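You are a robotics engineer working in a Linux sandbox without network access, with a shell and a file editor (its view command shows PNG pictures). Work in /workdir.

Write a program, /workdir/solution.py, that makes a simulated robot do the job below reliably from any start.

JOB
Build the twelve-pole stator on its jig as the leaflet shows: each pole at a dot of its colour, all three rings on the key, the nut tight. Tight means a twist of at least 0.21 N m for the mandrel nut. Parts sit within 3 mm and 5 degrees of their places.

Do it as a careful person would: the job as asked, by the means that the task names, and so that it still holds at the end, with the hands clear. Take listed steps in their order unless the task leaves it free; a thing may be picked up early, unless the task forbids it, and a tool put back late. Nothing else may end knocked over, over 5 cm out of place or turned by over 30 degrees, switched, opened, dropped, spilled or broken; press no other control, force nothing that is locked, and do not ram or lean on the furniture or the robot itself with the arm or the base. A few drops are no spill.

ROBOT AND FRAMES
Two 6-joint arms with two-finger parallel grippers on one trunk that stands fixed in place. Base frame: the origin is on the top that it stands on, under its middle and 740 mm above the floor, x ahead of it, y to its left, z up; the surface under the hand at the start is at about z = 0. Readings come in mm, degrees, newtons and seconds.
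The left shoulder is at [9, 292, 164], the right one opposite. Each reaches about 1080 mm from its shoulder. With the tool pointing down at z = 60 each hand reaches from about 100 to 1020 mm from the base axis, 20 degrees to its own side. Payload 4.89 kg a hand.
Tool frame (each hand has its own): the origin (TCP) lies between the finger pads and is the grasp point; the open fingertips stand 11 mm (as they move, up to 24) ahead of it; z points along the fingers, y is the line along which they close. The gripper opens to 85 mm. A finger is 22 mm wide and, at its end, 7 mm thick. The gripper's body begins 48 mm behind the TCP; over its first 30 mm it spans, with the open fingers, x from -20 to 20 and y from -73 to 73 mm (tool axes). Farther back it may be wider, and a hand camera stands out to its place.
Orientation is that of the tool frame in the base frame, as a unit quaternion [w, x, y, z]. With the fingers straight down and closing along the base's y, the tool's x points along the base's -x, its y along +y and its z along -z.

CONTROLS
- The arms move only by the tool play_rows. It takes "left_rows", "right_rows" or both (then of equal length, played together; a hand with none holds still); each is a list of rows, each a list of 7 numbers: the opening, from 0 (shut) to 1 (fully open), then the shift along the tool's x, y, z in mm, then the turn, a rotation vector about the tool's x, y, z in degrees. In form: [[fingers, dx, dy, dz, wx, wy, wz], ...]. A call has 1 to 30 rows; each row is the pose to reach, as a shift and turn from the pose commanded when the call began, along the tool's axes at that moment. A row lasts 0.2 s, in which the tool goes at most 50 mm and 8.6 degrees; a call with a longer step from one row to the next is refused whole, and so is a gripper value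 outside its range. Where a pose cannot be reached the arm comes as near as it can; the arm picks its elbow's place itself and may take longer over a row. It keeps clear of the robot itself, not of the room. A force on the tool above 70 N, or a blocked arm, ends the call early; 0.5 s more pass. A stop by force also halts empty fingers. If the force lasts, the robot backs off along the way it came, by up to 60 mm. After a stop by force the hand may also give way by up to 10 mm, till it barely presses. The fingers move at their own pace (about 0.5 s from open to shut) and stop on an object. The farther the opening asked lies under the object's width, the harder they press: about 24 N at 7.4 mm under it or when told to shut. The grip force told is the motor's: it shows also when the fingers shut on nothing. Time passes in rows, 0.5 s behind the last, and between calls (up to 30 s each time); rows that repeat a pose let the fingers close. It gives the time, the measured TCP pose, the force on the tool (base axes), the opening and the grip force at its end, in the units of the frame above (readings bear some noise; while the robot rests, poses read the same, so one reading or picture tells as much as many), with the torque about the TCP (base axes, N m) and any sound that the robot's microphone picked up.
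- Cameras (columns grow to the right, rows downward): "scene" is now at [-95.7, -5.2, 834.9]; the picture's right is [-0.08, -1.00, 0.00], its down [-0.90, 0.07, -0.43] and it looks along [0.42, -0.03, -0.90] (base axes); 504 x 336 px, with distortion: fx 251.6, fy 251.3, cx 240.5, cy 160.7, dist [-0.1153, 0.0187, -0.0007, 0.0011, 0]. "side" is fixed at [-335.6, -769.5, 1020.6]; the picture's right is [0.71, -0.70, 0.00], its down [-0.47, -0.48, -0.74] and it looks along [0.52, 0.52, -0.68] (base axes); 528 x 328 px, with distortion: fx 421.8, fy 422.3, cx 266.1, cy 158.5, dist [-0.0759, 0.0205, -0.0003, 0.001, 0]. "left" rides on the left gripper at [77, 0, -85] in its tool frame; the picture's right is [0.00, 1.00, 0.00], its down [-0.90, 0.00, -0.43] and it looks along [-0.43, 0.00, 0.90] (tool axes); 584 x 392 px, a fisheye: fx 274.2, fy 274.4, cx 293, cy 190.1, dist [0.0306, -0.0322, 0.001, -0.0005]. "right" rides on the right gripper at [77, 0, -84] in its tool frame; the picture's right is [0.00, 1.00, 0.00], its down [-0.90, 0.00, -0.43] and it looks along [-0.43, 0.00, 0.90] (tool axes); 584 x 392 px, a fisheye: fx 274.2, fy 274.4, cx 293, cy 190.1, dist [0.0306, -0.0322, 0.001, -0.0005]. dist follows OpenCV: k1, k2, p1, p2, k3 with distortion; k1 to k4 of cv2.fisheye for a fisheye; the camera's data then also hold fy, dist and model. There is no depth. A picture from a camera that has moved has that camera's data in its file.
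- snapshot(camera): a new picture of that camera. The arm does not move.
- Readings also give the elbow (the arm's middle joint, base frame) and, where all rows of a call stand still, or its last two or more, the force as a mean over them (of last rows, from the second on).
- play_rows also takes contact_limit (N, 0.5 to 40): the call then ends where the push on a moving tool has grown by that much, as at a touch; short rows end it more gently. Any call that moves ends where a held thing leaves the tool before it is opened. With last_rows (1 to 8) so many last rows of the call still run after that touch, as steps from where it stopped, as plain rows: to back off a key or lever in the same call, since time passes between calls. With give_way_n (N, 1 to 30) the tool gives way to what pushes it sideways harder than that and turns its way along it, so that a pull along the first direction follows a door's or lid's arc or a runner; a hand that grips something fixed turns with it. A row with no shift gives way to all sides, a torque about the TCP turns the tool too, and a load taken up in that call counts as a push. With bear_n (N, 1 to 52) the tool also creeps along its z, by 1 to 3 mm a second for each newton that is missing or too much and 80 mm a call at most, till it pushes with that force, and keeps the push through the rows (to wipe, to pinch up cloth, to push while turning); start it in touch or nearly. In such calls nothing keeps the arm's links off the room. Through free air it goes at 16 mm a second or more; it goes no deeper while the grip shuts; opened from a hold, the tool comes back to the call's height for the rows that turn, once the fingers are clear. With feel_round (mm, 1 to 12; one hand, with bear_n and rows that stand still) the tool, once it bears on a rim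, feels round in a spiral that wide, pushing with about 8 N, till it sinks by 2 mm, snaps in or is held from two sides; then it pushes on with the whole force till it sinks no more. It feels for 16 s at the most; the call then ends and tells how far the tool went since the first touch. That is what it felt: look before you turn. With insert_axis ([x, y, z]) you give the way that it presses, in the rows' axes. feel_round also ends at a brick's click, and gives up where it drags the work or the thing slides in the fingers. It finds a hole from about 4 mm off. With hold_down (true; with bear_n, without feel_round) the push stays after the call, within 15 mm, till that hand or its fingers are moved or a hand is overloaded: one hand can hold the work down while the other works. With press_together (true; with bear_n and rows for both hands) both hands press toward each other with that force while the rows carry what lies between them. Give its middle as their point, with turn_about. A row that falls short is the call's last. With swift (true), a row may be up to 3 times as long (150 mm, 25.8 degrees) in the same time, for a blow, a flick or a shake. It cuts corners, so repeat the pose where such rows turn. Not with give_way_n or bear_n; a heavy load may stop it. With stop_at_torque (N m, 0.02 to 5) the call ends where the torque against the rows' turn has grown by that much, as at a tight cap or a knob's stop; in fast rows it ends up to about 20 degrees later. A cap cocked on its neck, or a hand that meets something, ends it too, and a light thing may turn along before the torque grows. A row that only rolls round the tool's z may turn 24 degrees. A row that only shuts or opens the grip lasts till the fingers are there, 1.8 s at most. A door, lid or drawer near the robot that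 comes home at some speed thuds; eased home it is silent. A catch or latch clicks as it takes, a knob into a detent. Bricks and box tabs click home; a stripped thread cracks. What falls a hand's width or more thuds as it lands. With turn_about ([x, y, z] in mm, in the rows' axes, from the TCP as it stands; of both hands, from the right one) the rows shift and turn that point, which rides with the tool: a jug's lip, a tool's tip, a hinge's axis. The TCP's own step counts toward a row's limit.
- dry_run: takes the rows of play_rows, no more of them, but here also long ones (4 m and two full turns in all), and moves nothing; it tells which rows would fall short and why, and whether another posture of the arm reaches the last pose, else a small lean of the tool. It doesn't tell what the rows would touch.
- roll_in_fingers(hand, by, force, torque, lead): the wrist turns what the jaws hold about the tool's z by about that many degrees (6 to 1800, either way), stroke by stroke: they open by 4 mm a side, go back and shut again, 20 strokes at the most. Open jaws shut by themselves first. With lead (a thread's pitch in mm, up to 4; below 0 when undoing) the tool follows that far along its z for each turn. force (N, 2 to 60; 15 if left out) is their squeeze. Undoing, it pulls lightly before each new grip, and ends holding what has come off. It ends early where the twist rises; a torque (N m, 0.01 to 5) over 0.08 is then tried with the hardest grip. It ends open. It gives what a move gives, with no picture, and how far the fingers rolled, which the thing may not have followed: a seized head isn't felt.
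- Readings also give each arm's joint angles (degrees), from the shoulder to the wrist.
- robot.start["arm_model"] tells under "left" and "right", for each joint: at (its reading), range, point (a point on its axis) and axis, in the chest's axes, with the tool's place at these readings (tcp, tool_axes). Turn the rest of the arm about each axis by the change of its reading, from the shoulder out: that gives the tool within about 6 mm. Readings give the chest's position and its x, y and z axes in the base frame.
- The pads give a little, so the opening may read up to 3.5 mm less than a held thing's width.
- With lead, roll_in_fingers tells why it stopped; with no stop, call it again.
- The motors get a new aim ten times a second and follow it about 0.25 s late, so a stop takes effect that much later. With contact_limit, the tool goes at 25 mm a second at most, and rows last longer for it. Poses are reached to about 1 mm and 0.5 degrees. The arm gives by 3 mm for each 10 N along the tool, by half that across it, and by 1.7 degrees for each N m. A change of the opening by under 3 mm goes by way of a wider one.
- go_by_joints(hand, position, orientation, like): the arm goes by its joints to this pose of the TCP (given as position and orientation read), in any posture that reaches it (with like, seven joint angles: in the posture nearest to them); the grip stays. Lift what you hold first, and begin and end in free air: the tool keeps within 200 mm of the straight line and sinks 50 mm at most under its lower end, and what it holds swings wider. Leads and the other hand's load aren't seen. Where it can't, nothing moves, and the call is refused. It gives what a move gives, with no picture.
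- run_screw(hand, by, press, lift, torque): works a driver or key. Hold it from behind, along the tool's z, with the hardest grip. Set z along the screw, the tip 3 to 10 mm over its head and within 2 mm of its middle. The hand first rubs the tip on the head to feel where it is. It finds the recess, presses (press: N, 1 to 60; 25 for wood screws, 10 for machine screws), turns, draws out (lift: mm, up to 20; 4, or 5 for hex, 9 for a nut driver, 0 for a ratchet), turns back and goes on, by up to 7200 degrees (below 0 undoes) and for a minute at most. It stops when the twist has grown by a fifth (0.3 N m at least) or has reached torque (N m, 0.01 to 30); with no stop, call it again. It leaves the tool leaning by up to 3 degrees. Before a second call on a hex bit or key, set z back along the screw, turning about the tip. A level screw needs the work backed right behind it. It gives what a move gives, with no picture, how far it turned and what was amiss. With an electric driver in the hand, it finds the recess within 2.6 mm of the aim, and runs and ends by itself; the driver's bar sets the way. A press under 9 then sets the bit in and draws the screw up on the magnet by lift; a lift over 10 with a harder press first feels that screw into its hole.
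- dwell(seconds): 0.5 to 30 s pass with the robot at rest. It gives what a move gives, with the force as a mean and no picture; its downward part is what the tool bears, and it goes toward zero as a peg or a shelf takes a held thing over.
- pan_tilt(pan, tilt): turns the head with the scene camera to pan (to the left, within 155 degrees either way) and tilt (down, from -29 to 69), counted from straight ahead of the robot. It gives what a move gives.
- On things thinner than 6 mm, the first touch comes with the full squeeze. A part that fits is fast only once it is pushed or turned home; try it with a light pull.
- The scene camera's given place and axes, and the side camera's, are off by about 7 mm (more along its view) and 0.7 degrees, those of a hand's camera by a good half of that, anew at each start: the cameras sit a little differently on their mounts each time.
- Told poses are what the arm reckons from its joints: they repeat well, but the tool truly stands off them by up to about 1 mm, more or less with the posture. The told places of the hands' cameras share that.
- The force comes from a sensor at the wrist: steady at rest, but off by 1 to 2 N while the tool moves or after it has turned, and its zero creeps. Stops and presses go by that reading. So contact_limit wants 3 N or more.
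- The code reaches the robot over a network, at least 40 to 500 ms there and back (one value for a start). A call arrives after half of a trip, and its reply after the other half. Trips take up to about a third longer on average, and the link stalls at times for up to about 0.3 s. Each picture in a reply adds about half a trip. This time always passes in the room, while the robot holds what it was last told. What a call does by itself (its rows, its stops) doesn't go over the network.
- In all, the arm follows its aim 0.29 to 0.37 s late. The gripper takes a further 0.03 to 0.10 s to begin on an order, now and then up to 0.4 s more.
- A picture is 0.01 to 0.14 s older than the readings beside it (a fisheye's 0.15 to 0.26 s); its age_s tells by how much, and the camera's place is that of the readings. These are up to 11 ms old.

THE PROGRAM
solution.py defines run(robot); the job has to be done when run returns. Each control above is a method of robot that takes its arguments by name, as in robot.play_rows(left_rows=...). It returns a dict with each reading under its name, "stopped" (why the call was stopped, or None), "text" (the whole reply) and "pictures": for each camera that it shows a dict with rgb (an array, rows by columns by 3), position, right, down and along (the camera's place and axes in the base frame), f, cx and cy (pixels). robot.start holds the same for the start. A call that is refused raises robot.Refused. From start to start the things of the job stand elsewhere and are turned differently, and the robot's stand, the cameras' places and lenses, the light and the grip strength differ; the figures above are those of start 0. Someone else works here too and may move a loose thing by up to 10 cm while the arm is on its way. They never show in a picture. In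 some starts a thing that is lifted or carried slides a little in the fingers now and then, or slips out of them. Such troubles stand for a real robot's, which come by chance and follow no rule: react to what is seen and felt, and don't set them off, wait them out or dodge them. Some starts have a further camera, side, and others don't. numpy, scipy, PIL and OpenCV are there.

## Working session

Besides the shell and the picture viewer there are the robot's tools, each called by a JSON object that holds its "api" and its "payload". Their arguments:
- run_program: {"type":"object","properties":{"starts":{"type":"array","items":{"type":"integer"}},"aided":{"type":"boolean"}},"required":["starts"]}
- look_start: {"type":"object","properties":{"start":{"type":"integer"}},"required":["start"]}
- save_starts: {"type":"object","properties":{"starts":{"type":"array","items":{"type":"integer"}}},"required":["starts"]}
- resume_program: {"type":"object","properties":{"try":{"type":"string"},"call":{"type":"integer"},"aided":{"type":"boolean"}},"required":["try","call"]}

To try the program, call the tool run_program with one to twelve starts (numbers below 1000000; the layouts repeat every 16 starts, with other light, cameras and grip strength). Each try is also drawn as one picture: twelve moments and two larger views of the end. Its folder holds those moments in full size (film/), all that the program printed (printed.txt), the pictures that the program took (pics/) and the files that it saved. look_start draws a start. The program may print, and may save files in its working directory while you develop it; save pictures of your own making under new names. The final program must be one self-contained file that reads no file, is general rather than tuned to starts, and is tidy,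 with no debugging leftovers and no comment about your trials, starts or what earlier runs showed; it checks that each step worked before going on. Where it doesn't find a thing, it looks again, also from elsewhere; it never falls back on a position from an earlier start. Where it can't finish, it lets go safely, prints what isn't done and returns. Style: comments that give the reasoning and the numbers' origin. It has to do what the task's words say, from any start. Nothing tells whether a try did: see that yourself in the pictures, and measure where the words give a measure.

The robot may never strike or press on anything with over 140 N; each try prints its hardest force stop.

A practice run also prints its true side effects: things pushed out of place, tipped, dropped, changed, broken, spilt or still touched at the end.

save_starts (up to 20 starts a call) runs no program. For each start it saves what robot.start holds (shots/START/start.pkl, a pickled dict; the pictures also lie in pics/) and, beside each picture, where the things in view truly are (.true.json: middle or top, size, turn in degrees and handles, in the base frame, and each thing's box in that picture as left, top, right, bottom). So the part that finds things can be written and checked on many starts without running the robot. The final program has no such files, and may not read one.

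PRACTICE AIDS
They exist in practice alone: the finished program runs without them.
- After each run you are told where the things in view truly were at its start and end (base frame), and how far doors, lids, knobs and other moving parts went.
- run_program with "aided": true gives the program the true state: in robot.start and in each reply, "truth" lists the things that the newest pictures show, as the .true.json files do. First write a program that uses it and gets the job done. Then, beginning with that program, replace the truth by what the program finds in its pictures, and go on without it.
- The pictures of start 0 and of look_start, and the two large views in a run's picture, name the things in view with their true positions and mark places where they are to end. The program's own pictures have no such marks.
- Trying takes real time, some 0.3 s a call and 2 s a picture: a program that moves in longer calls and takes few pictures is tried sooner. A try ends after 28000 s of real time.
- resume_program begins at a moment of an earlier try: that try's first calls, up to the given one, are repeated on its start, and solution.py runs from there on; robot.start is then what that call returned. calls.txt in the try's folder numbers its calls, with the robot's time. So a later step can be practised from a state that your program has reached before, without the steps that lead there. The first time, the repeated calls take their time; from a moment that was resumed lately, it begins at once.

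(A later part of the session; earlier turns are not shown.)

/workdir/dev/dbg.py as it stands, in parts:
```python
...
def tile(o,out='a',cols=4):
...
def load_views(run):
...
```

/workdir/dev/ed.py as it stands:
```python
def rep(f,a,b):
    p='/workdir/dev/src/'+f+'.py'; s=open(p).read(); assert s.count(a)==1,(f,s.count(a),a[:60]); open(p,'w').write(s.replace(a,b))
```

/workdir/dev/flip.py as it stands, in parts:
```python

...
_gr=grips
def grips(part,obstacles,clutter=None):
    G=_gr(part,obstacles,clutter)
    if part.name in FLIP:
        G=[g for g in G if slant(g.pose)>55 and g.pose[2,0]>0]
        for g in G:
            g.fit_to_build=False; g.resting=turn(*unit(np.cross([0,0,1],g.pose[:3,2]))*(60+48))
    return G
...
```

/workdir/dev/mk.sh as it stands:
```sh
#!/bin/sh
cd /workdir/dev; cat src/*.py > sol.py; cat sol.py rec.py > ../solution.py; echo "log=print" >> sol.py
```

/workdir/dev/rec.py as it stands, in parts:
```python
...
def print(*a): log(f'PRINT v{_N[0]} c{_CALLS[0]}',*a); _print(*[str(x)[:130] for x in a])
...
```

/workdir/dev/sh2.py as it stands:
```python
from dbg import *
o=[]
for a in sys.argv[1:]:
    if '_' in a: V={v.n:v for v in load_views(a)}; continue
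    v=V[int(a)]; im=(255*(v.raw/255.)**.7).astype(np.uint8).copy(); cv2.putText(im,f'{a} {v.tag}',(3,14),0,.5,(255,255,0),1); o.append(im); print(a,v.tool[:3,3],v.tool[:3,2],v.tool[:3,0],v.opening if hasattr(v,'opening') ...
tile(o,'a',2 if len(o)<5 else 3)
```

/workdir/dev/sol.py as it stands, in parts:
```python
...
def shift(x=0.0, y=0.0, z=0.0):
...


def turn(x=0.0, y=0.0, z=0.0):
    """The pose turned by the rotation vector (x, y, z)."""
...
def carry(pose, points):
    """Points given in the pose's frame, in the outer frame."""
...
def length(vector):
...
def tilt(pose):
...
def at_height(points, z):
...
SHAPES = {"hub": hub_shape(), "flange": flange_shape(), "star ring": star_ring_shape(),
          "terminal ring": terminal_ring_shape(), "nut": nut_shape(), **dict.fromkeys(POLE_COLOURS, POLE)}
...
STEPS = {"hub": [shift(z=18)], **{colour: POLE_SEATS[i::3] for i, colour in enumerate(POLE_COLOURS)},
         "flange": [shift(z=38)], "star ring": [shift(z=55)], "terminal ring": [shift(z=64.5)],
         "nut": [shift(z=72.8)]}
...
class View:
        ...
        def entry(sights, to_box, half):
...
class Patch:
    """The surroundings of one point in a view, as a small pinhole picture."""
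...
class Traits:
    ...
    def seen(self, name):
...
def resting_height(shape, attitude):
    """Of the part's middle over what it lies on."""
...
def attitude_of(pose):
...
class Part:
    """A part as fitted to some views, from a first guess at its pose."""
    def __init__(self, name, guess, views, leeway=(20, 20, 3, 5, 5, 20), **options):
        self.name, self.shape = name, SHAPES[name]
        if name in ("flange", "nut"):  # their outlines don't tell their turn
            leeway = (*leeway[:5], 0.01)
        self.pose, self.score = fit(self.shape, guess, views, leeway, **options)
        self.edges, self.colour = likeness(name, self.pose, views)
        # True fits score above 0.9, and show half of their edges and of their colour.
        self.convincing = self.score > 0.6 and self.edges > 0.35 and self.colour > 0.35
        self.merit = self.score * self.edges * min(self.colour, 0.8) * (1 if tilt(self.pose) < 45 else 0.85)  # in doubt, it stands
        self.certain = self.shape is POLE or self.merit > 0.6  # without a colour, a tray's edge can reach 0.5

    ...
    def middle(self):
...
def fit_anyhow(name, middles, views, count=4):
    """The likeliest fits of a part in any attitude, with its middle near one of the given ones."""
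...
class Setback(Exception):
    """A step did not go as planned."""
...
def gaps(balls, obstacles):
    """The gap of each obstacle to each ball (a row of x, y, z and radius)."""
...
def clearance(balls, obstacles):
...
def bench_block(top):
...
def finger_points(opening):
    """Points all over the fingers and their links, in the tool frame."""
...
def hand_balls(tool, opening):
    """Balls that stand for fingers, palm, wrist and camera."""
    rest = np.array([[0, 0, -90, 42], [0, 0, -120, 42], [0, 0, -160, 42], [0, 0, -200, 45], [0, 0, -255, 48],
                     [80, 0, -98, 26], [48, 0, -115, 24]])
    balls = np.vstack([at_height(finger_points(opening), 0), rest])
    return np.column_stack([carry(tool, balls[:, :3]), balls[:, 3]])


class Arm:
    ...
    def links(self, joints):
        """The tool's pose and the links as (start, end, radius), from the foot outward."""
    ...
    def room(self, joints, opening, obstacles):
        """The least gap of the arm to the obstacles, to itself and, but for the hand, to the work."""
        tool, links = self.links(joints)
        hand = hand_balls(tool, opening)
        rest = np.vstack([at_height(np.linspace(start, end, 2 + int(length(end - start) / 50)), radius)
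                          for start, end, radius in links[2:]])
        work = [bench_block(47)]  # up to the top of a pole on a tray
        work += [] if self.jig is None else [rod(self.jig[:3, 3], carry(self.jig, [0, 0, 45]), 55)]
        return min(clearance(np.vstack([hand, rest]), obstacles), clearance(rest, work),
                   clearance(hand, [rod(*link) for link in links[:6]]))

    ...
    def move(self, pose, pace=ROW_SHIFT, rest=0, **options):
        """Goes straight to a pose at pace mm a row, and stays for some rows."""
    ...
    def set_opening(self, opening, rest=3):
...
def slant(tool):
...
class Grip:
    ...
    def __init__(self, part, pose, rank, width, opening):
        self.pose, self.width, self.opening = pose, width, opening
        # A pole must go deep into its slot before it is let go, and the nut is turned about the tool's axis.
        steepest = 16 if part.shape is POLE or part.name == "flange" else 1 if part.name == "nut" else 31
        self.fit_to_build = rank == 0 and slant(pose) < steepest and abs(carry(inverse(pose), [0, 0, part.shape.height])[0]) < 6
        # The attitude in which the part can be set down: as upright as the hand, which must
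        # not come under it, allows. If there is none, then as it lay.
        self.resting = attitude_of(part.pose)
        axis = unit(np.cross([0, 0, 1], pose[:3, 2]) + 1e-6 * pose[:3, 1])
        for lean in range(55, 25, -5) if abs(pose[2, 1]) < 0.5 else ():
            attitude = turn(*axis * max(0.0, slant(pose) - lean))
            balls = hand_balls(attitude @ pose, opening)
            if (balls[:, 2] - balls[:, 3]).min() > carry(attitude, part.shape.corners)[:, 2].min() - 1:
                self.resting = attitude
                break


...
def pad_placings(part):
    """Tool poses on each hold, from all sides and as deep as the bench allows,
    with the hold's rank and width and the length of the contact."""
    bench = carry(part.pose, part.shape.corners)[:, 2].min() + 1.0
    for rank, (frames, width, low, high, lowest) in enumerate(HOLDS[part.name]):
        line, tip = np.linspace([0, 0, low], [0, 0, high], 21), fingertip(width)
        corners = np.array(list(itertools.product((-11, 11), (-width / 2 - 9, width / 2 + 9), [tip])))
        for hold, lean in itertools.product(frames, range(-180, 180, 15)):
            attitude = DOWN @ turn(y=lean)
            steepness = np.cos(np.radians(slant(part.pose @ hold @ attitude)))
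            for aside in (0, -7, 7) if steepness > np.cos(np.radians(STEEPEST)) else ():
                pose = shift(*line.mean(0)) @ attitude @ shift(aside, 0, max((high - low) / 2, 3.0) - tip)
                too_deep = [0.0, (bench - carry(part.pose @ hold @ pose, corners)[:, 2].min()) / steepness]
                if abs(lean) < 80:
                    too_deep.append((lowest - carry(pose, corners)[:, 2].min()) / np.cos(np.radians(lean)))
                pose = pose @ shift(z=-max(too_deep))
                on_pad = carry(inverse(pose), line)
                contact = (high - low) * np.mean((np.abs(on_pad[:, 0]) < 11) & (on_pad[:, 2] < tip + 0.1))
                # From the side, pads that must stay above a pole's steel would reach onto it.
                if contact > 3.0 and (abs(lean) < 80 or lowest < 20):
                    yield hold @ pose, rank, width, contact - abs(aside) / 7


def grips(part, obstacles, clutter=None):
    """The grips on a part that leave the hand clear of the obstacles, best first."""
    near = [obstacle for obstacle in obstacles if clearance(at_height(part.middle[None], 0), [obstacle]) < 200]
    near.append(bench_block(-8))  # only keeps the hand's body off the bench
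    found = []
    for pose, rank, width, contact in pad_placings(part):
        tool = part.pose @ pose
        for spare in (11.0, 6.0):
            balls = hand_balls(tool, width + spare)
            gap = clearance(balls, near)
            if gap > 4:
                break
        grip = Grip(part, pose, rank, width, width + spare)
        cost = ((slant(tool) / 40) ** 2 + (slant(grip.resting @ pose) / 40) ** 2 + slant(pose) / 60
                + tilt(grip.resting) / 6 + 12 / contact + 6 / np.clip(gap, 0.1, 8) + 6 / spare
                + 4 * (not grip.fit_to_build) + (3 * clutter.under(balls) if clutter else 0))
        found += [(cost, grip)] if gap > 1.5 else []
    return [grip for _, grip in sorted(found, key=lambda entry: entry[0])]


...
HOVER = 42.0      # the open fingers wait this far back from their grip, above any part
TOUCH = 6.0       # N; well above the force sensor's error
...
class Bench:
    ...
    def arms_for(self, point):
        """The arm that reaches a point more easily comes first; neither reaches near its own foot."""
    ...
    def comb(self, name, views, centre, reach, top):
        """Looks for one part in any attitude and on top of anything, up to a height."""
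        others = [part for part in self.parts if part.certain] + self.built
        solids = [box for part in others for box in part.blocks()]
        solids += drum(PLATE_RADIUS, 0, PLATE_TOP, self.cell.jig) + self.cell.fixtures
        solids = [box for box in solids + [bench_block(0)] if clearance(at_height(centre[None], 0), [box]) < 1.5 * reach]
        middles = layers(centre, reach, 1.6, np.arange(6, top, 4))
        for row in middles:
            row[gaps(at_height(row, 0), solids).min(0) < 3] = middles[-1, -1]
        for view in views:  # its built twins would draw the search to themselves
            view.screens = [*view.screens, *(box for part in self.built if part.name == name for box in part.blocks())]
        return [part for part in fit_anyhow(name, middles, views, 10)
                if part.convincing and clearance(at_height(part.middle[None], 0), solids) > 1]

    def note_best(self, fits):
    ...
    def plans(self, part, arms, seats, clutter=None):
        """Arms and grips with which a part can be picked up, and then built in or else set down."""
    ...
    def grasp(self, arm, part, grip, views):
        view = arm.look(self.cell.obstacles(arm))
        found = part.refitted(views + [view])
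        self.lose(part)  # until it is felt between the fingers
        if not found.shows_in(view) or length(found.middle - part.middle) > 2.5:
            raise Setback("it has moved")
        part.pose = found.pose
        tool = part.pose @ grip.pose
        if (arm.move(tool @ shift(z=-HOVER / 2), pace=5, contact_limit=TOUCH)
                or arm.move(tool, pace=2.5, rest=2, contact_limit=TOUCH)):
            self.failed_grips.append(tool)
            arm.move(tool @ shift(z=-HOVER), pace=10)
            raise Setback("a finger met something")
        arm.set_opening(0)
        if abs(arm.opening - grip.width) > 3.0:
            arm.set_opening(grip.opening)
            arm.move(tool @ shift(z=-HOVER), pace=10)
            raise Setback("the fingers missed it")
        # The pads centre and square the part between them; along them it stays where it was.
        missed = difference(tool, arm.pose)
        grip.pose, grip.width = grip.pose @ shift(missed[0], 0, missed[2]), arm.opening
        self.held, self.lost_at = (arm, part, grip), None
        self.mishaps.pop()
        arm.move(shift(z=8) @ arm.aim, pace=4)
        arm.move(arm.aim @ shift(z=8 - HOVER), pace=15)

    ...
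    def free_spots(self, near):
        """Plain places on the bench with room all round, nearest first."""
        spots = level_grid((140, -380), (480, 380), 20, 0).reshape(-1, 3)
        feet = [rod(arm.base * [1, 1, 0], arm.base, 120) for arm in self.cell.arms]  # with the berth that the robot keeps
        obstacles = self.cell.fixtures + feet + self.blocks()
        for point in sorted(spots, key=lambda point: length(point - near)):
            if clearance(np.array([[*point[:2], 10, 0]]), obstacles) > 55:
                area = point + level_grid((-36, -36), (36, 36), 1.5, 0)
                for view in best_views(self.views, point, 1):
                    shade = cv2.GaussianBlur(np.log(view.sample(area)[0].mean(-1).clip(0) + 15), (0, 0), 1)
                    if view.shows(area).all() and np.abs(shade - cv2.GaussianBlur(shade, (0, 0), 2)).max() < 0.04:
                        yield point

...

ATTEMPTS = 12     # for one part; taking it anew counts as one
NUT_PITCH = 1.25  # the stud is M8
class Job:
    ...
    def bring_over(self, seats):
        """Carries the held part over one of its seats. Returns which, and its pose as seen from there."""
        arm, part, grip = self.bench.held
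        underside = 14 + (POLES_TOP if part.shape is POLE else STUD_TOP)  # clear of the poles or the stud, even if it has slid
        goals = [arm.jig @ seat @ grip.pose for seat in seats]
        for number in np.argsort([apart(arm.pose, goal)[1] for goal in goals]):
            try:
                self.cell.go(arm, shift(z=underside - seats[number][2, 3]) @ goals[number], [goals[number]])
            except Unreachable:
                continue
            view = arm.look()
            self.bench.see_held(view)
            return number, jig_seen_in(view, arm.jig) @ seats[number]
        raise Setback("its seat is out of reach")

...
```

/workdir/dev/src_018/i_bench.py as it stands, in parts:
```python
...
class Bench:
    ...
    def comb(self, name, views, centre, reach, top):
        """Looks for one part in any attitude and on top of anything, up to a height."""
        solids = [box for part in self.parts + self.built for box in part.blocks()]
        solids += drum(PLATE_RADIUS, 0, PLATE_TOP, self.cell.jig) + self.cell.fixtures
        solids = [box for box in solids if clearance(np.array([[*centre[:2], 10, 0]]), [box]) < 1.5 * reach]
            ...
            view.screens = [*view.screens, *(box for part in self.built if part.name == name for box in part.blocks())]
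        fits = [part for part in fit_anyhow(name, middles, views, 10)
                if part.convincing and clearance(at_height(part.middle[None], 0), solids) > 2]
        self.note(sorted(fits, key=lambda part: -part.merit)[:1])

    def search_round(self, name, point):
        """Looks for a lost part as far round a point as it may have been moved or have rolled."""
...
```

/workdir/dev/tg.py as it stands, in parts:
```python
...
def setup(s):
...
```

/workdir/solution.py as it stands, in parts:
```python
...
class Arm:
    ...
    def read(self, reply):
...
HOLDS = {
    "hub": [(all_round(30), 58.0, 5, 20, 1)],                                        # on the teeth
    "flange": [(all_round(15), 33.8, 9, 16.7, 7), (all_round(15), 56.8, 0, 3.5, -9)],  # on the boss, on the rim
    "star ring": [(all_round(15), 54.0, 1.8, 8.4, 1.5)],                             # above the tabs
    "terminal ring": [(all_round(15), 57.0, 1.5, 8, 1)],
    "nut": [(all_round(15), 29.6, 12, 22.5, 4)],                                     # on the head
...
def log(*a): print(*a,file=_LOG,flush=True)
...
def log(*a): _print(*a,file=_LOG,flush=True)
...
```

View /workdir/pics/a.png

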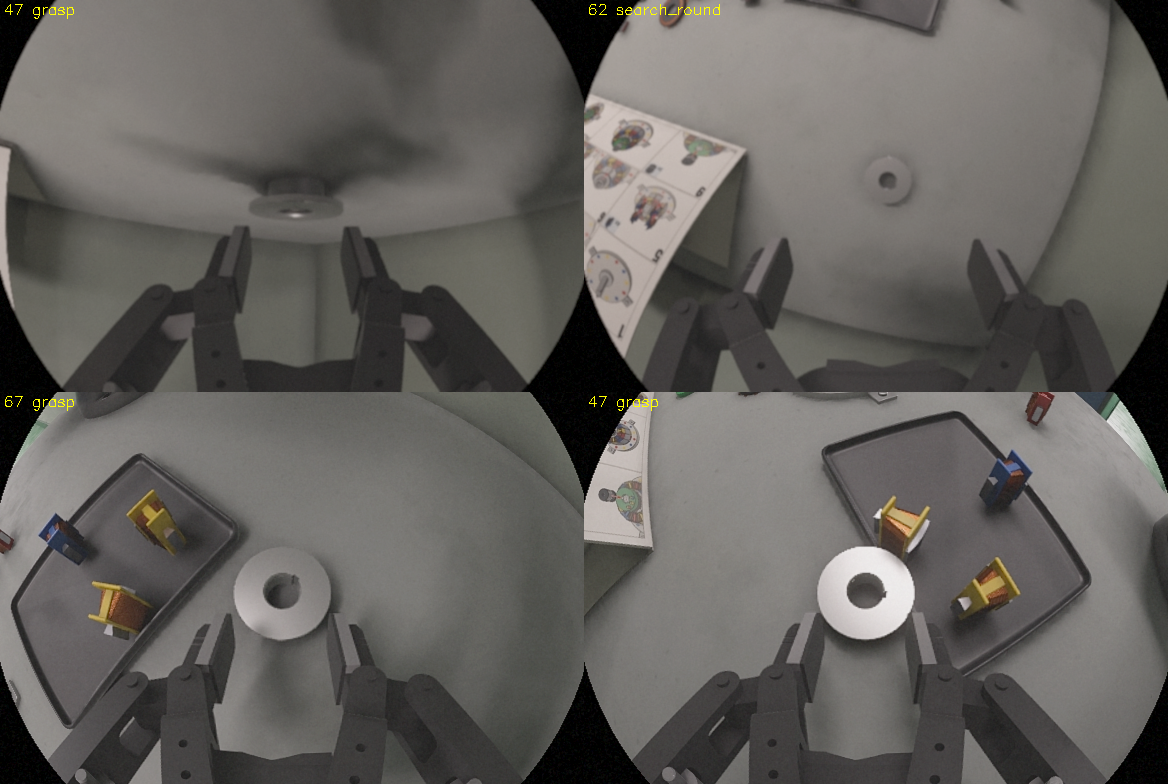

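```bash
cd /workdir/dev; export OMP_NUM_THREADS=1; cat > e3.py <<'E'
from ed import rep
rep('f_arm','''        return min(clearance(np.vstack([hand, rest]), obstacles), clearance(rest, work),''','''        return min(clearance(np.vstack([hand, rest]), obstacles), clearance(rest, work),''')
rep('f_arm','''                          for start, end, radius in links[2:]])''','''                          for start, end, radius in links[2:-1]])  # the hand's balls include the last link''')
rep('f_arm','''    rest = np.array([[0, 0, -90, 42], [0, 0, -120, 42], [0, 0, -160, 42], [0, 0, -200, 45], [0, 0, -255, 48],
                     [80, 0, -98, 26], [48, 0, -115, 24]])
    balls = np.vstack([at_height(finger_points(opening), 0), rest])
    return np.column_stack([carry(tool, balls[:, :3]), balls[:, 3]])
''','''    rest = np.array([[0, 0, -90, 42], [0, 0, -120, 42], [0, 0, -160, 44], [0, 0, -200, 46], [0, 0, -228, 46],
                     [0, 0, -255, 48], [80, 0, -98, 26], [48, 0, -115, 24]])
    balls = np.vstack([at_height(finger_points(opening), 0), rest])
    return np.column_stack([carry(tool, balls[:, :3]), balls[:, 3]])


def underside(balls):
    return (balls[:, 2] - balls[:, 3]).min()
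''')
rep('j_job','''        underside = 14 +''','''        height = 14 +''')
rep('j_job','shift(z=underside - seats','shift(z=height - seats')
rep('h_grips','''        # not come under it, allows. If there is none, then as it lay.
        self.resting = attitude_of(part.pose)
''','''        # not come under it, allows. If there is none, then as it lay. A ring that is stood on
        # its edge falls upright from a tilt of 72 degrees; from more, it rolls away.
        self.resting, most = attitude_of(part.pose), 72 if part.shape.height < 19 else 180
''')
rep('h_grips','''            balls = hand_balls(attitude @ pose, opening)
            if (balls[:, 2] - balls[:, 3]).min() > carry(attitude, part.shape.corners)[:, 2].min() - 1:
''','''            bench = carry(attitude, part.shape.corners)[:, 2].min()
            if tilt(attitude) < most and underside(hand_balls(attitude @ pose, opening)) > bench - 1:
''')
rep('h_grips','''    bench = carry(part.pose, part.shape.corners)[:, 2].min() + 1.0
''','''    bench = max(carry(part.pose, part.shape.corners)[:, 2].min(), 0) + 1.0
''')
rep('h_grips','for aside in (0, -7, 7) if','for aside in (0, -7, 7, -9, 9) if')
rep('h_grips','[obstacle]) < 200]','[obstacle]) < 300]')
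rep('h_grips','''    near.append(bench_block(-8))  # only keeps the hand's body off the bench
''','''    near.append(bench_block(-8))
''')
rep('h_grips','''        found += [(cost, grip)] if gap > 1.5 else []''','''        found += [(cost, grip)] if gap > 1.5 and underside(balls[balls[:, 3] > 0]) > 5 else []''')
rep('i_bench','''        if (arm.move(tool @ shift(z=-HOVER / 2), pace=5, contact_limit=TOUCH)
                or arm.move(tool, pace=2.5, rest=2, contact_limit=TOUCH)):
            self.failed_grips.append(tool)
            arm.move(tool @ shift(z=-HOVER), pace=10)
            raise Setback("a finger met something")
        arm.set_opening(0)
        if abs(arm.opening - grip.width) > 3.0:
''','''        if (arm.move(tool @ shift(z=-HOVER / 2), pace=5, contact_limit=TOUCH)
                or arm.move(tool, pace=2.5, rest=2, contact_limit=TOUCH)):
            self.failed_grips.append(tool)
            arm.move(tool @ shift(z=-HOVER), pace=10)
            raise Setback("a finger met something")
        arm.set_opening(0)
        if abs(arm.opening - grip.width) > (3.0 if grip.fit_to_build else 5.0):
            self.failed_grips.append(tool)
''')
rep('i_bench','''        for point in sorted(spots, key=lambda point: length(point - near)):
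            if clearance(np.array([[*point[:2], 10, 0]]), obstacles) > 55:
''','''        rooms = gaps(at_height(spots + [0, 0, 10], 0), obstacles).min(0).clip(max=110)
        for point, room in sorted(zip(spots, rooms), key=lambda entry: length(entry[0] - near) - 4 * entry[1]):
            if room > 55:
''')
rep('i_bench','with room all round, nearest first.','with room all round; near and roomy ones first.')
rep('i_bench','''        return [part for part in fit_anyhow(name, middles, views, 10)
                if part.convincing and clearance(at_height(part.middle[None], 0), solids) > 1]
''','''        fits = [part for part in fit_anyhow(name, middles, views, 10)
                if part.convincing and clearance(at_height(part.middle[None], 0), solids) > 1]
        # A ring that seems to stand on its edge is more likely a tray's rim.
        return [part for part in fits if part.certain or name == "nut" or not 45 < tilt(part.pose) < 135]
''')
rep('e_parts',"# without a colour, a tray's edge can reach 0.5","# false fits of the round parts reach 0.5")
rep('j_job','ATTEMPTS = 12 ','ATTEMPTS = 16 ')
E
python3 e3.py; sh mk.sh; cat > q5.py <<'E'
from tg import *
j=setup(8); b=j.bench; c=j.cell; b.parts=[]
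for nm,att in(('star ring',turn(x=180)),('terminal ring',turn(y=169)),('terminal ring',turn(y=-169)),('flange',turn(x=180)),('hub',turn(x=180)),('nut',turn(x=180)),('nut',turn(x=90)),('red',turn(x=180)),('star ring',turn(x=90))):
  p=Part.__new__(Part); p.name=nm; p.shape=SHAPES[nm]
  p.pose=shift(420,-200,resting_height(p.shape,att)-.5)@att@shift(*-p.shape.middle); seen={}; t=time.time()
  for g in grips(p,c.fixtures): seen.setdefault((round(slant(g.pose)),'up' if (p.pose@g.pose)[2,0]>0 else 'dn',round(tilt(g.resting))),round((p.pose@g.pose)[2,3]))
  print(nm,round(tilt(att)),list(seen.items())[:4],round(time.time()-t))
  o=[]
  for xy in((420,-200),(500,290),(150,-100),(370,0),(60,150)):
    p.pose=shift(*xy,resting_height(p.shape,att)-.5)@att@shift(*-p.shape.middle)
    pl=next(b.plans(p,b.arms_for(p.middle),STEPS[nm]),None); o.append(pl and (pl[0].hand[0],round(slant(pl[1].pose)),round(tilt(pl[1].resting))))
  print('   ',o,round(time.time()-t))
E
python3 q5.py
```

```text
star ring 180 [((120, 'up', 70), 21), ((180, 'up', 180), 21), ((180, 'dn', 180), 21), ((165, 'up', 180), 24)] 0
    [('r', 120, 70), ('l', 120, 70), ('l', 120, 70), ('l', 180, 180), ('r', 120, 70)] 4
terminal ring 169 [((120, 'up', 70), 27), ((165, 'up', 169), 28), ((165, 'dn', 169), 28), ((150, 'up', 169), 27)] 0
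    [('r', 120, 70), ('l', 120, 70), ('l', 120, 65), ('l', 120, 70), ('r', 120, 65)] 5
terminal ring 169 [((120, 'up', 70), 24), ((165, 'dn', 169), 25), ((165, 'up', 169), 25), ((150, 'up', 169), 24)] 0
    [('l', 120, 70), ('r', 120, 70), ('r', 120, 70), ('l', 165, 169), ('l', 120, 70)] 5
flange 180 [((120, 'up', 65), 22), ((120, 'up', 70), 29), ((180, 'up', 180), 25), ((180, 'dn', 180), 25)] 1
    [('r', 120, 65), ('l', 120, 65), ('l', 120, 65), ('r', 120, 70), ('r', 120, 65)] 13
hub 180 [((120, 'up', 70), 20), ((135, 'dn', 80), 23), ((135, 'up', 85), 23), ((135, 'up', 80), 23)] 0
    [('r', 120, 70), ('l', 120, 70), ('r', 120, 70), ('r', 135, 80), ('r', 120, 70)] 5
nut 180 [((120, 'up', 70), 23), ((135, 'dn', 80), 26), ((135, 'up', 85), 26), ((135, 'up', 95), 26)] 1
    [('r', 120, 70), ('l', 120, 70), ('l', 120, 70), ('r', 135, 80), ('r', 120, 70)] 9
nut 90 [((45, 'dn', 0), 27), ((45, 'up', 0), 27), ((30, 'up', 0), 23), ((60, 'dn', 5), 30)] 0
    [('r', 45, 0), ('l', 45, 0), ('l', 45, 0), ('l', 45, 0), ('r', 60, 5)] 2
red 180 [((120, 'up', 70), 30), ((135, 'dn', 80), 33), ((135, 'up', 85), 28), ((135, 'up', 90), 33)] 0
    [('r', 120, 70), ('l', 135, 80), ('l', 120, 65), ('l', 135, 85), ('r', 120, 65)] 3
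star ring 90 [((30, 'up', 0), 31), ((45, 'dn', 0), 34), ((45, 'up', 0), 34), ((60, 'dn', 5), 39)] 0
    [('r', 30, 0), ('l', 45, 0), ('l', 45, 0), ('l', 30, 0), ('r', 60, 10)] 3
```

```bash
cd /workdir/dev; python3 - <<'E'
s=open('flip.py').read()
s=s.replace("    G=_gr(part,obstacles,clutter)\n","    H=HOLDS[part.name]\n    if part.name in FLIP and 'ring' in part.name: HOLDS[part.name]=[H[0][:4]+(-9,)]\n    G=_gr(part,obstacles,clutter); HOLDS[part.name]=H\n")
open('flip.py','w').write(s)
E
sh mk.sh; (echo; echo "NOPOLES=1; FLIP=['hub','flange','star ring','terminal ring','nut']"; cat flip.py) >> ../solution.py
cat > lg.sh <<'E'
#!/bin/sh
# lg.sh RUN_startS [from,to]
grep -v "lower\|dots\|sight\|twists\|^stock\|unreach\|  held\|  press\|^left\|^right\|pinch\|turned\|  roll" /workdir/runs/$1/log.txt | sed 's/ cpu[0-9]*//; s/true [a-z]* [a-z]*/T/; s/INSPECT/I/; s/\.[0-9]*//g; s/  */ /g; s/ c[0-9][0-9]*//; s/array//; s/stopped in row//' | cut -c1-130 | sed -n "${2:-1,200}p"
E
```

```text
(no output)
```

{"api": "run_program", "payload": {"starts": [5,10,13], "aided": true}}

```text
start 5: the program ran to its end; ended at 532 s after 263 calls; force stops 0; side effects: none; picture: runs/021_start5/film.png
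truly, at the start (base frame, mm): slotted hub middle [449.0, 155.0, 10.0], turned -5.0 degrees; red pole middle [387.0, -217.0, 21.0], turned 61.0 degrees; yellow pole middle [242.0, 366.0, 21.0], turned -130.0 degrees; blue pole middle [154.0, 111.0, 21.0], turned 77.0 degrees; red pole middle [257.0, -243.0, 25.0], turned -130.0 degrees; yellow pole middle [307.0, 143.0, 25.0], turned 180.0 degrees; blue pole middle [367.0, -330.0, 21.0], turned -124.0 degrees; red pole middle [337.0, 63.0, 21.0], turned 20.0 degrees; yellow pole middle [321.0, 190.0, 25.0], turned 103.0 degrees; blue pole middle [276.0, -425.0, 21.0], turned 139.0 degrees; red pole middle [261.0, 247.0, 25.0], turned 13.0 degrees; yellow pole middle [247.0, -305.0, 25.0], turned 146.0 degrees; blue pole middle [307.0, -203.0, 25.0], turned 180.0 degrees; locking flange middle [410.0, 260.0, 9.0], turned -72.0 degrees; star ring middle [370.0, -75.0, 5.0], turned -10.0 degrees; terminal ring middle [456.0, -300.0, 9.0], turned 7.0 degrees
truly, at the end (base frame, mm): slotted hub middle [433.0, 69.0, 29.0], turned -5.0 degrees; red pole middle [387.0, -217.0, 21.0], turned 61.0 degrees; yellow pole middle [242.0, 366.0, 21.0], turned -130.0 degrees; blue pole middle [154.0, 111.0, 21.0], turned 77.0 degrees; red pole middle [257.0, -243.0, 25.0], turned -130.0 degrees; yellow pole middle [307.0, 143.0, 25.0], turned 180.0 degrees; blue pole middle [367.0, -330.0, 21.0], turned -124.0 degrees; red pole middle [337.0, 63.0, 21.0], turned 20.0 degrees; yellow pole middle [321.0, 190.0, 25.0], turned 103.0 degrees; blue pole middle [276.0, -425.0, 21.0], turned 139.0 degrees; red pole middle [261.0, 247.0, 25.0], turned 13.0 degrees; yellow pole middle [247.0, -305.0, 25.0], turned 146.0 degrees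; blue pole middle [307.0, -203.0, 25.0], turned 180.0 degrees; locking flange middle [410.0, 260.0, 9.0], turned -72.0 degrees; star ring middle [370.0, -75.0, 5.0], turned -10.0 degrees; terminal ring middle [456.0, -300.0, 9.0], turned 7.0 degrees
hub: it is not where it was
Stopped: the hub part is nowhere in sight.
Not built in: 1 x hub, 1 x flange, 1 x star ring, 1 x terminal ring, 1 x nut

start 10: the program ran to its end; ended at 1699 s after 796 calls; force stops 1, the hardest at 70 N; side effects: none; picture: runs/021_start10/film.png
truly, at the start (base frame, mm): slotted hub middle [133.0, 37.0, 10.0], turned -128.0 degrees; red pole middle [257.0, -232.0, 25.0], turned 154.0 degrees; yellow pole middle [364.0, 340.0, 25.0], turned -163.0 degrees; blue pole middle [317.0, 261.0, 25.0], turned -163.0 degrees; red pole middle [199.0, -145.0, 25.0], turned 167.0 degrees; yellow pole middle [337.0, 86.0, 21.0], turned 53.0 degrees; blue pole middle [356.0, -417.0, 21.0], turned 85.0 degrees; red pole middle [357.0, 157.0, 21.0], turned 2.0 degrees; yellow pole middle [382.0, 281.0, 25.0], turned -163.0 degrees; blue pole middle [417.0, -370.0, 21.0], turned -170.0 degrees; red pole middle [173.0, 219.0, 21.0], turned 131.0 degrees; yellow pole middle [185.0, -206.0, 25.0], turned 167.0 degrees; blue pole middle [249.0, -175.0, 25.0], turned 139.0 degrees; locking flange middle [420.0, 29.0, 9.0], turned 7.0 degrees; star ring middle [459.0, -133.0, 5.0], turned -55.0 degrees; terminal ring middle [559.0, -204.0, 9.0], turned 24.0 degrees
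truly, at the end (base frame, mm): slotted hub middle [273.0, 177.0, 29.0], turned -98.0 degrees; red pole middle [257.0, -232.0, 25.0], turned 154.0 degrees; yellow pole middle [364.0, 340.0, 25.0], turned -163.0 degrees; blue pole middle [317.0, 261.0, 25.0], turned -163.0 degrees; red pole middle [199.0, -145.0, 25.0], turned 167.0 degrees; yellow pole middle [337.0, 86.0, 21.0], turned 53.0 degrees; blue pole middle [356.0, -417.0, 21.0], turned 85.0 degrees; red pole middle [357.0, 157.0, 21.0], turned 2.0 degrees; yellow pole middle [382.0, 281.0, 25.0], turned -163.0 degrees; blue pole middle [417.0, -370.0, 21.0], turned -170.0 degrees; red pole middle [173.0, 219.0, 21.0], turned 131.0 degrees; yellow pole middle [185.0, -206.0, 25.0], turned 167.0 degrees; blue pole middle [249.0, -175.0, 25.0], turned 139.0 degrees; locking flange middle [420.0, 29.0, 9.0], turned 7.0 degrees; star ring middle [459.0, -133.0, 5.0], turned -55.0 degrees; terminal ring middle [559.0, -204.0, 9.0], turned 24.0 degrees
hub: a finger met something
hub: stopped in row 15 (right hand): the force on the tool passed its limit at 70 N (the readings are from after the stop)
hub: a finger met something
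hub: it has moved
hub: it is not where it was
hub: no grip on it is in reach
hub: no grip on it is in reach
hub: it is not where it was
hub: it is not where it was
hub: it is not where it was
Stopped: the hub part is nowhere in sight.
Not built in: 1 x hub, 1 x flange, 1 x star ring, 1 x terminal ring, 1 x nut

start 13: the program ran to its end; ended at 1908 s after 862 calls; force stops 0; side effects: none; picture: runs/021_start13/film.png
truly, at the start (base frame, mm): slotted hub middle [372.0, 79.0, 10.0], turned -75.0 degrees; red pole middle [280.0, -224.0, 25.0], turned -155.0 degrees; yellow pole middle [348.0, 328.0, 21.0], turned 78.0 degrees; blue pole middle [210.0, 254.0, 25.0], turned -108.0 degrees; red pole middle [104.0, -160.0, 21.0], turned 139.0 degrees; yellow pole middle [286.0, 180.0, 25.0], turned -4.0 degrees; blue pole middle [2.0, -230.0, 21.0], turned 110.0 degrees; red pole middle [190.0, 140.0, 25.0], turned 92.0 degrees; yellow pole middle [258.0, 247.0, 25.0], turned 178.0 degrees; blue pole middle [255.0, -317.0, 25.0], turned 108.0 degrees; red pole middle [105.0, 192.0, 21.0], turned 147.0 degrees; yellow pole middle [180.0, -211.0, 25.0], turned 143.0 degrees; blue pole middle [283.0, -130.0, 21.0], turned -17.0 degrees; locking flange middle [97.0, -2.0, 9.0], turned -178.0 degrees; star ring middle [380.0, -110.0, 5.0], turned -104.0 degrees; terminal ring middle [364.0, -216.0, 9.0], turned 88.0 degrees
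truly, at the end (base frame, mm): slotted hub middle [377.0, -9.0, 29.0], turned -15.0 degrees; red pole middle [280.0, -224.0, 25.0], turned -155.0 degrees; yellow pole middle [348.0, 328.0, 21.0], turned 78.0 degrees; blue pole middle [210.0, 254.0, 25.0], turned -108.0 degrees; red pole middle [104.0, -160.0, 21.0], turned 139.0 degrees; yellow pole middle [286.0, 180.0, 25.0], turned -4.0 degrees; blue pole middle [2.0, -230.0, 21.0], turned 110.0 degrees; red pole middle [190.0, 140.0, 25.0], turned 92.0 degrees; yellow pole middle [258.0, 247.0, 25.0], turned 178.0 degrees; blue pole middle [255.0, -317.0, 25.0], turned 108.0 degrees; red pole middle [105.0, 192.0, 21.0], turned 147.0 degrees; yellow pole middle [180.0, -211.0, 25.0], turned 143.0 degrees; blue pole middle [283.0, -130.0, 21.0], turned -17.0 degrees; locking flange middle [97.0, -2.0, 9.0], turned -178.0 degrees; star ring middle [380.0, -110.0, 5.0], turned -104.0 degrees; terminal ring middle [364.0, -216.0, 9.0], turned 88.0 degrees
hub: it is not where it was
hub: no grip on it is in reach
hub: no grip on it is in reach
hub: no grip on it is in reach
hub: no grip on it is in reach
hub: no grip on it is in reach
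hub: no grip on it is in reach
hub: no grip on it is in reach
hub: no grip on it is in reach
hub: it is not where it was
hub: it is not where it was
hub: no grip on it is in reach
hub: no grip on it is in reach
hub: it is not where it was
hub: it is not where it was
Stopped: the hub part could not be built in.
Not built in: 1 x hub, 1 x flange, 1 x star ring, 1 x terminal ring, 1 x nut
```

```bash
cd /workdir/dev; for s in 5 10 13; do echo == $s; sh lg.sh 021_start$s 1,18; done; export OMP_NUM_THREADS=1; cat > q6.py <<'E'
from dbg import *
o=[]
for run,ns in(('021_start5',(25,26)),('021_start10',(27,28)),('021_start13',(27,28))):
    V={v.n:v for v in load_views(run)}
    for n in ns:
        v=V[n]; t=[t for t in v.truth if 'hub' in t['name']][0]; m=np.array(t['centre']); print(run,n,v.tag,m,t['tilt'])
        p=Patch(v,m,380,110/380); im=(255*(np.clip(p.rgb,0,255)/255)**.7).astype(np.uint8); o.append(im)
tile(o,cols=3)
E
python3 q6.py
```

```text
== 5
I v24 left hub [448 155 9] 85 0 T [449, 155, 10] y-5 t0
 grasp [-14 0 21] slant 60 60 58 69 False
 set down [439 79 29]
FLIPPED hub
comb v27 [('yellow', ([324, 188, 31]), 4, 0, 'T [321, 190, 25] y103 t0')]
comb v37 [('red', ([262, 247, 24]), 1, 0, 'T [261, 247, 25] y13 t0')]
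PRINT v39 hub: it is not where it was
comb v49 [('blue', ([ 275, -425, 19]), 0, 0, 'T [276, -425, 21] y139 t0')]
comb v59 [('red', ([262, 247, 24]), 1, 0, 'T [261, 247, 25] y13 t0')]
PRINT v59 Not built in: 1 x hub, 1 x flange, 1 x star ring, 1 x terminal ring, 1 x nut
END 537
== 10
I v24 right hub [132 37 9] -38 0 T [133, 37, 10] y-128 t0
PRINT v25 hub: a finger met something
comb v30 [('hub', ([133, 38, 11]), 8, 0, 'T [133, 37, 10] y-128 t0')]
I v32 right hub [132 37 9] -38 0 T [133, 37, 10] y-128 t0
PRINT v32 hub:  15 (right hand): the force on the tool passed its limit at 70 N (the readings are from after the stop)
I v34 right hub [132 37 9] -38 0 T [133, 37, 10] y-128 t0
PRINT v35 hub: a finger met something
comb v40 [('hub', ([133, 37, 11]), 5, 0, 'T [133, 37, 10] y-128 t0')]
I v42 right hub [132 36 9] -38 0 T [133, 37, 10] y-128 t0
 grasp [-2 5 26] slant 60 60 58 69 False
 set down [260 159 30 ]
FLIPPED hub
comb v48 [('yellow', ([381, 281, 24]), 0, 0, 'T [382, 281, 25] y-163 t0')]
comb v48 [('yellow', ([381, 281, 24]), 0, 0, 'T [382, 281, 25] y-163 t0')]
comb v58 [('hub', ([473, 593, 45]), 45, 0, 'T [364, 340, 25] y-163 t0')]
I v60 left hub [482 598 63 ] 101 125 T [364, 340, 25] y-163 t0
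PRINT v61 hub: it has moved
comb v62 [('yellow', ([363, 340, 25]), 0, 0, 'T [364, 340, 25] y-163 t0')]
== 13
I v24 left hub [371 79 9] 15 0 T [372, 79, 10] y-75 t0
 grasp [ -7 -12 21] slant 60 60 58 69 False
 set down [380 0 30]
FLIPPED hub
comb v30 [('star ring', ([ 379, -111, 4]), 2, 1, 'T [380, -110, 5] y-104 t0')]
comb v30 [('star ring', ([ 379, -111, 4]), 2, 1, 'T [380, -110, 5] y-104 t0')]
comb v40 [('hub', ([ 677, -294, 41]), 137, 0, 'T [364, -216, 9] y88 t0')]
PRINT v42 hub: it is not where it was
comb v44 [('red', ([ 279, -223, 24]), 3, 0, 'T [280, -224, 25] y-155 t0')]
comb v54 [('hub', ([578, 573, 23]), 45, 0, 'T [348, 328, 21] y78 t0')]
I v56 left hub [615 583 29] 31 80 T [348, 328, 21] y78 t0
PRINT v56 hub: no grip on it is in reach
comb v66 [('hub', ([567, 563, 28]), 42, 0, 'T [348, 328, 21] y78 t0')]
PRINT v66 hub: no grip on it is in reach
comb v76 [('red', ([ 280, -224, 24]), 7, 0, 'T [280, -224, 25] y-155 t0')]
PRINT v76 hub: no grip on it is in reach
comb v86 [('hub', ([ 686, -289, 32]), 138, 0, 'T [364, -216, 9] y88 t0')]
PRINT v86 hub: no grip on it is in reach
021_start5 25 search_round [433.  69.  29.] 90
021_start5 26 search_round [433.  69.  29.] 90
021_start10 27 search_round [133.  37.  10.] 0
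021_start10 28 search_round [133.  37.  10.] 0
021_start13 27 search_round [377.  -9.  29.] 90
021_start13 28 search_round [377.  -9.  29.] 90
```

View /workdir/pics/a.png

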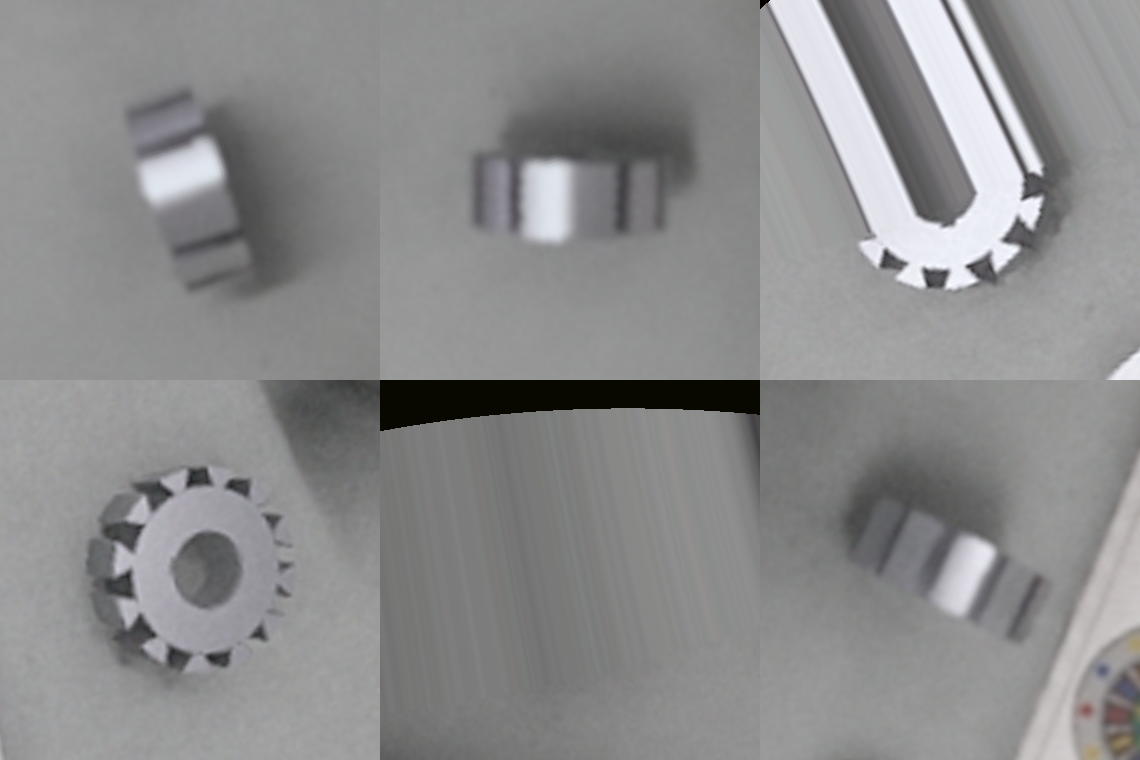

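```bash
cd /workdir/dev; export OMP_NUM_THREADS=1; grep -n "PRINT\|unreach\|INSPECT" ../runs/021_start10/log.txt | head -12 | cut -c1-170; python3 sh2.py 021_start10 24 34 42; ls ../runs/021_start10/film; grep -n -i "force\|touch\|hit" ../runs/021_start10/printed.txt ../runs/021_start10/calls.txt | head
```

```text
4:INSPECT v24 c88 cpu32 right hub [132.08  37.21   9.73] -38 0 true slotted hub [133.0, 37.0, 10.0] y-128.0 t0
5:PRINT v25 c99 hub: a finger met something
8:INSPECT v32 c124 cpu49 right hub [132.22  37.02   9.59] -38 0 true slotted hub [133.0, 37.0, 10.0] y-128.0 t0
9:PRINT v32 c129 hub: stopped in row 15 (right hand): the force on the tool passed its limit at 70 N (the readings are from after the stop)
10:INSPECT v34 c137 cpu54 right hub [132.13  37.03   9.93] -38 0 true slotted hub [133.0, 37.0, 10.0] y-128.0 t0
11:PRINT v35 c146 hub: a finger met something
14:INSPECT v42 c170 cpu71 right hub [132.15  36.89   9.88] -38 0 true slotted hub [133.0, 37.0, 10.0] y-128.0 t0
16:  unreachable [101.64 150.29  64.26] (row 10: the arm would meet the other arm; short by 10.0 mm and 0.0 degrees; no clear posture reaches the last
17:  unreachable [101.87 150.59  64.26] (row 13: the arm would meet the other arm; short by 13.0 mm and 0.0 degrees; no clear posture reaches the last
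25:INSPECT v60 c273 cpu255 left hub [482.15 598.48  63.  ] 101 125 true yellow pole [364.0, 340.0, 25.0] y-163.0 t0
26:PRINT v61 c278 hub: it has moved
33:PRINT v84 c377 hub: it is not where it was
24 [171.    4.9  42. ] [-0.67  0.54 -0.52] [-0.41  0.31  0.86] 
34 [178.9  56.6  45. ] [-0.77 -0.33 -0.54] [-0.52 -0.17  0.84] 
42 [138.4  78.8  47.2] [-0.13 -0.86 -0.5 ] [-0.07 -0.49  0.87] 
00_0s.png
01_48s.png
02_85s.png
03_150s.png
04_222s.png
05_354s.png
06_528s.png
07_791s.png
08_924s.png
09_1168s.png
10_1395s.png
11_1699s.png
../runs/021_start10/printed.txt:2:hub: stopped in row 15 (right hand): the force on the tool passed its limit at 70 N (the readings are from after the stop)
```

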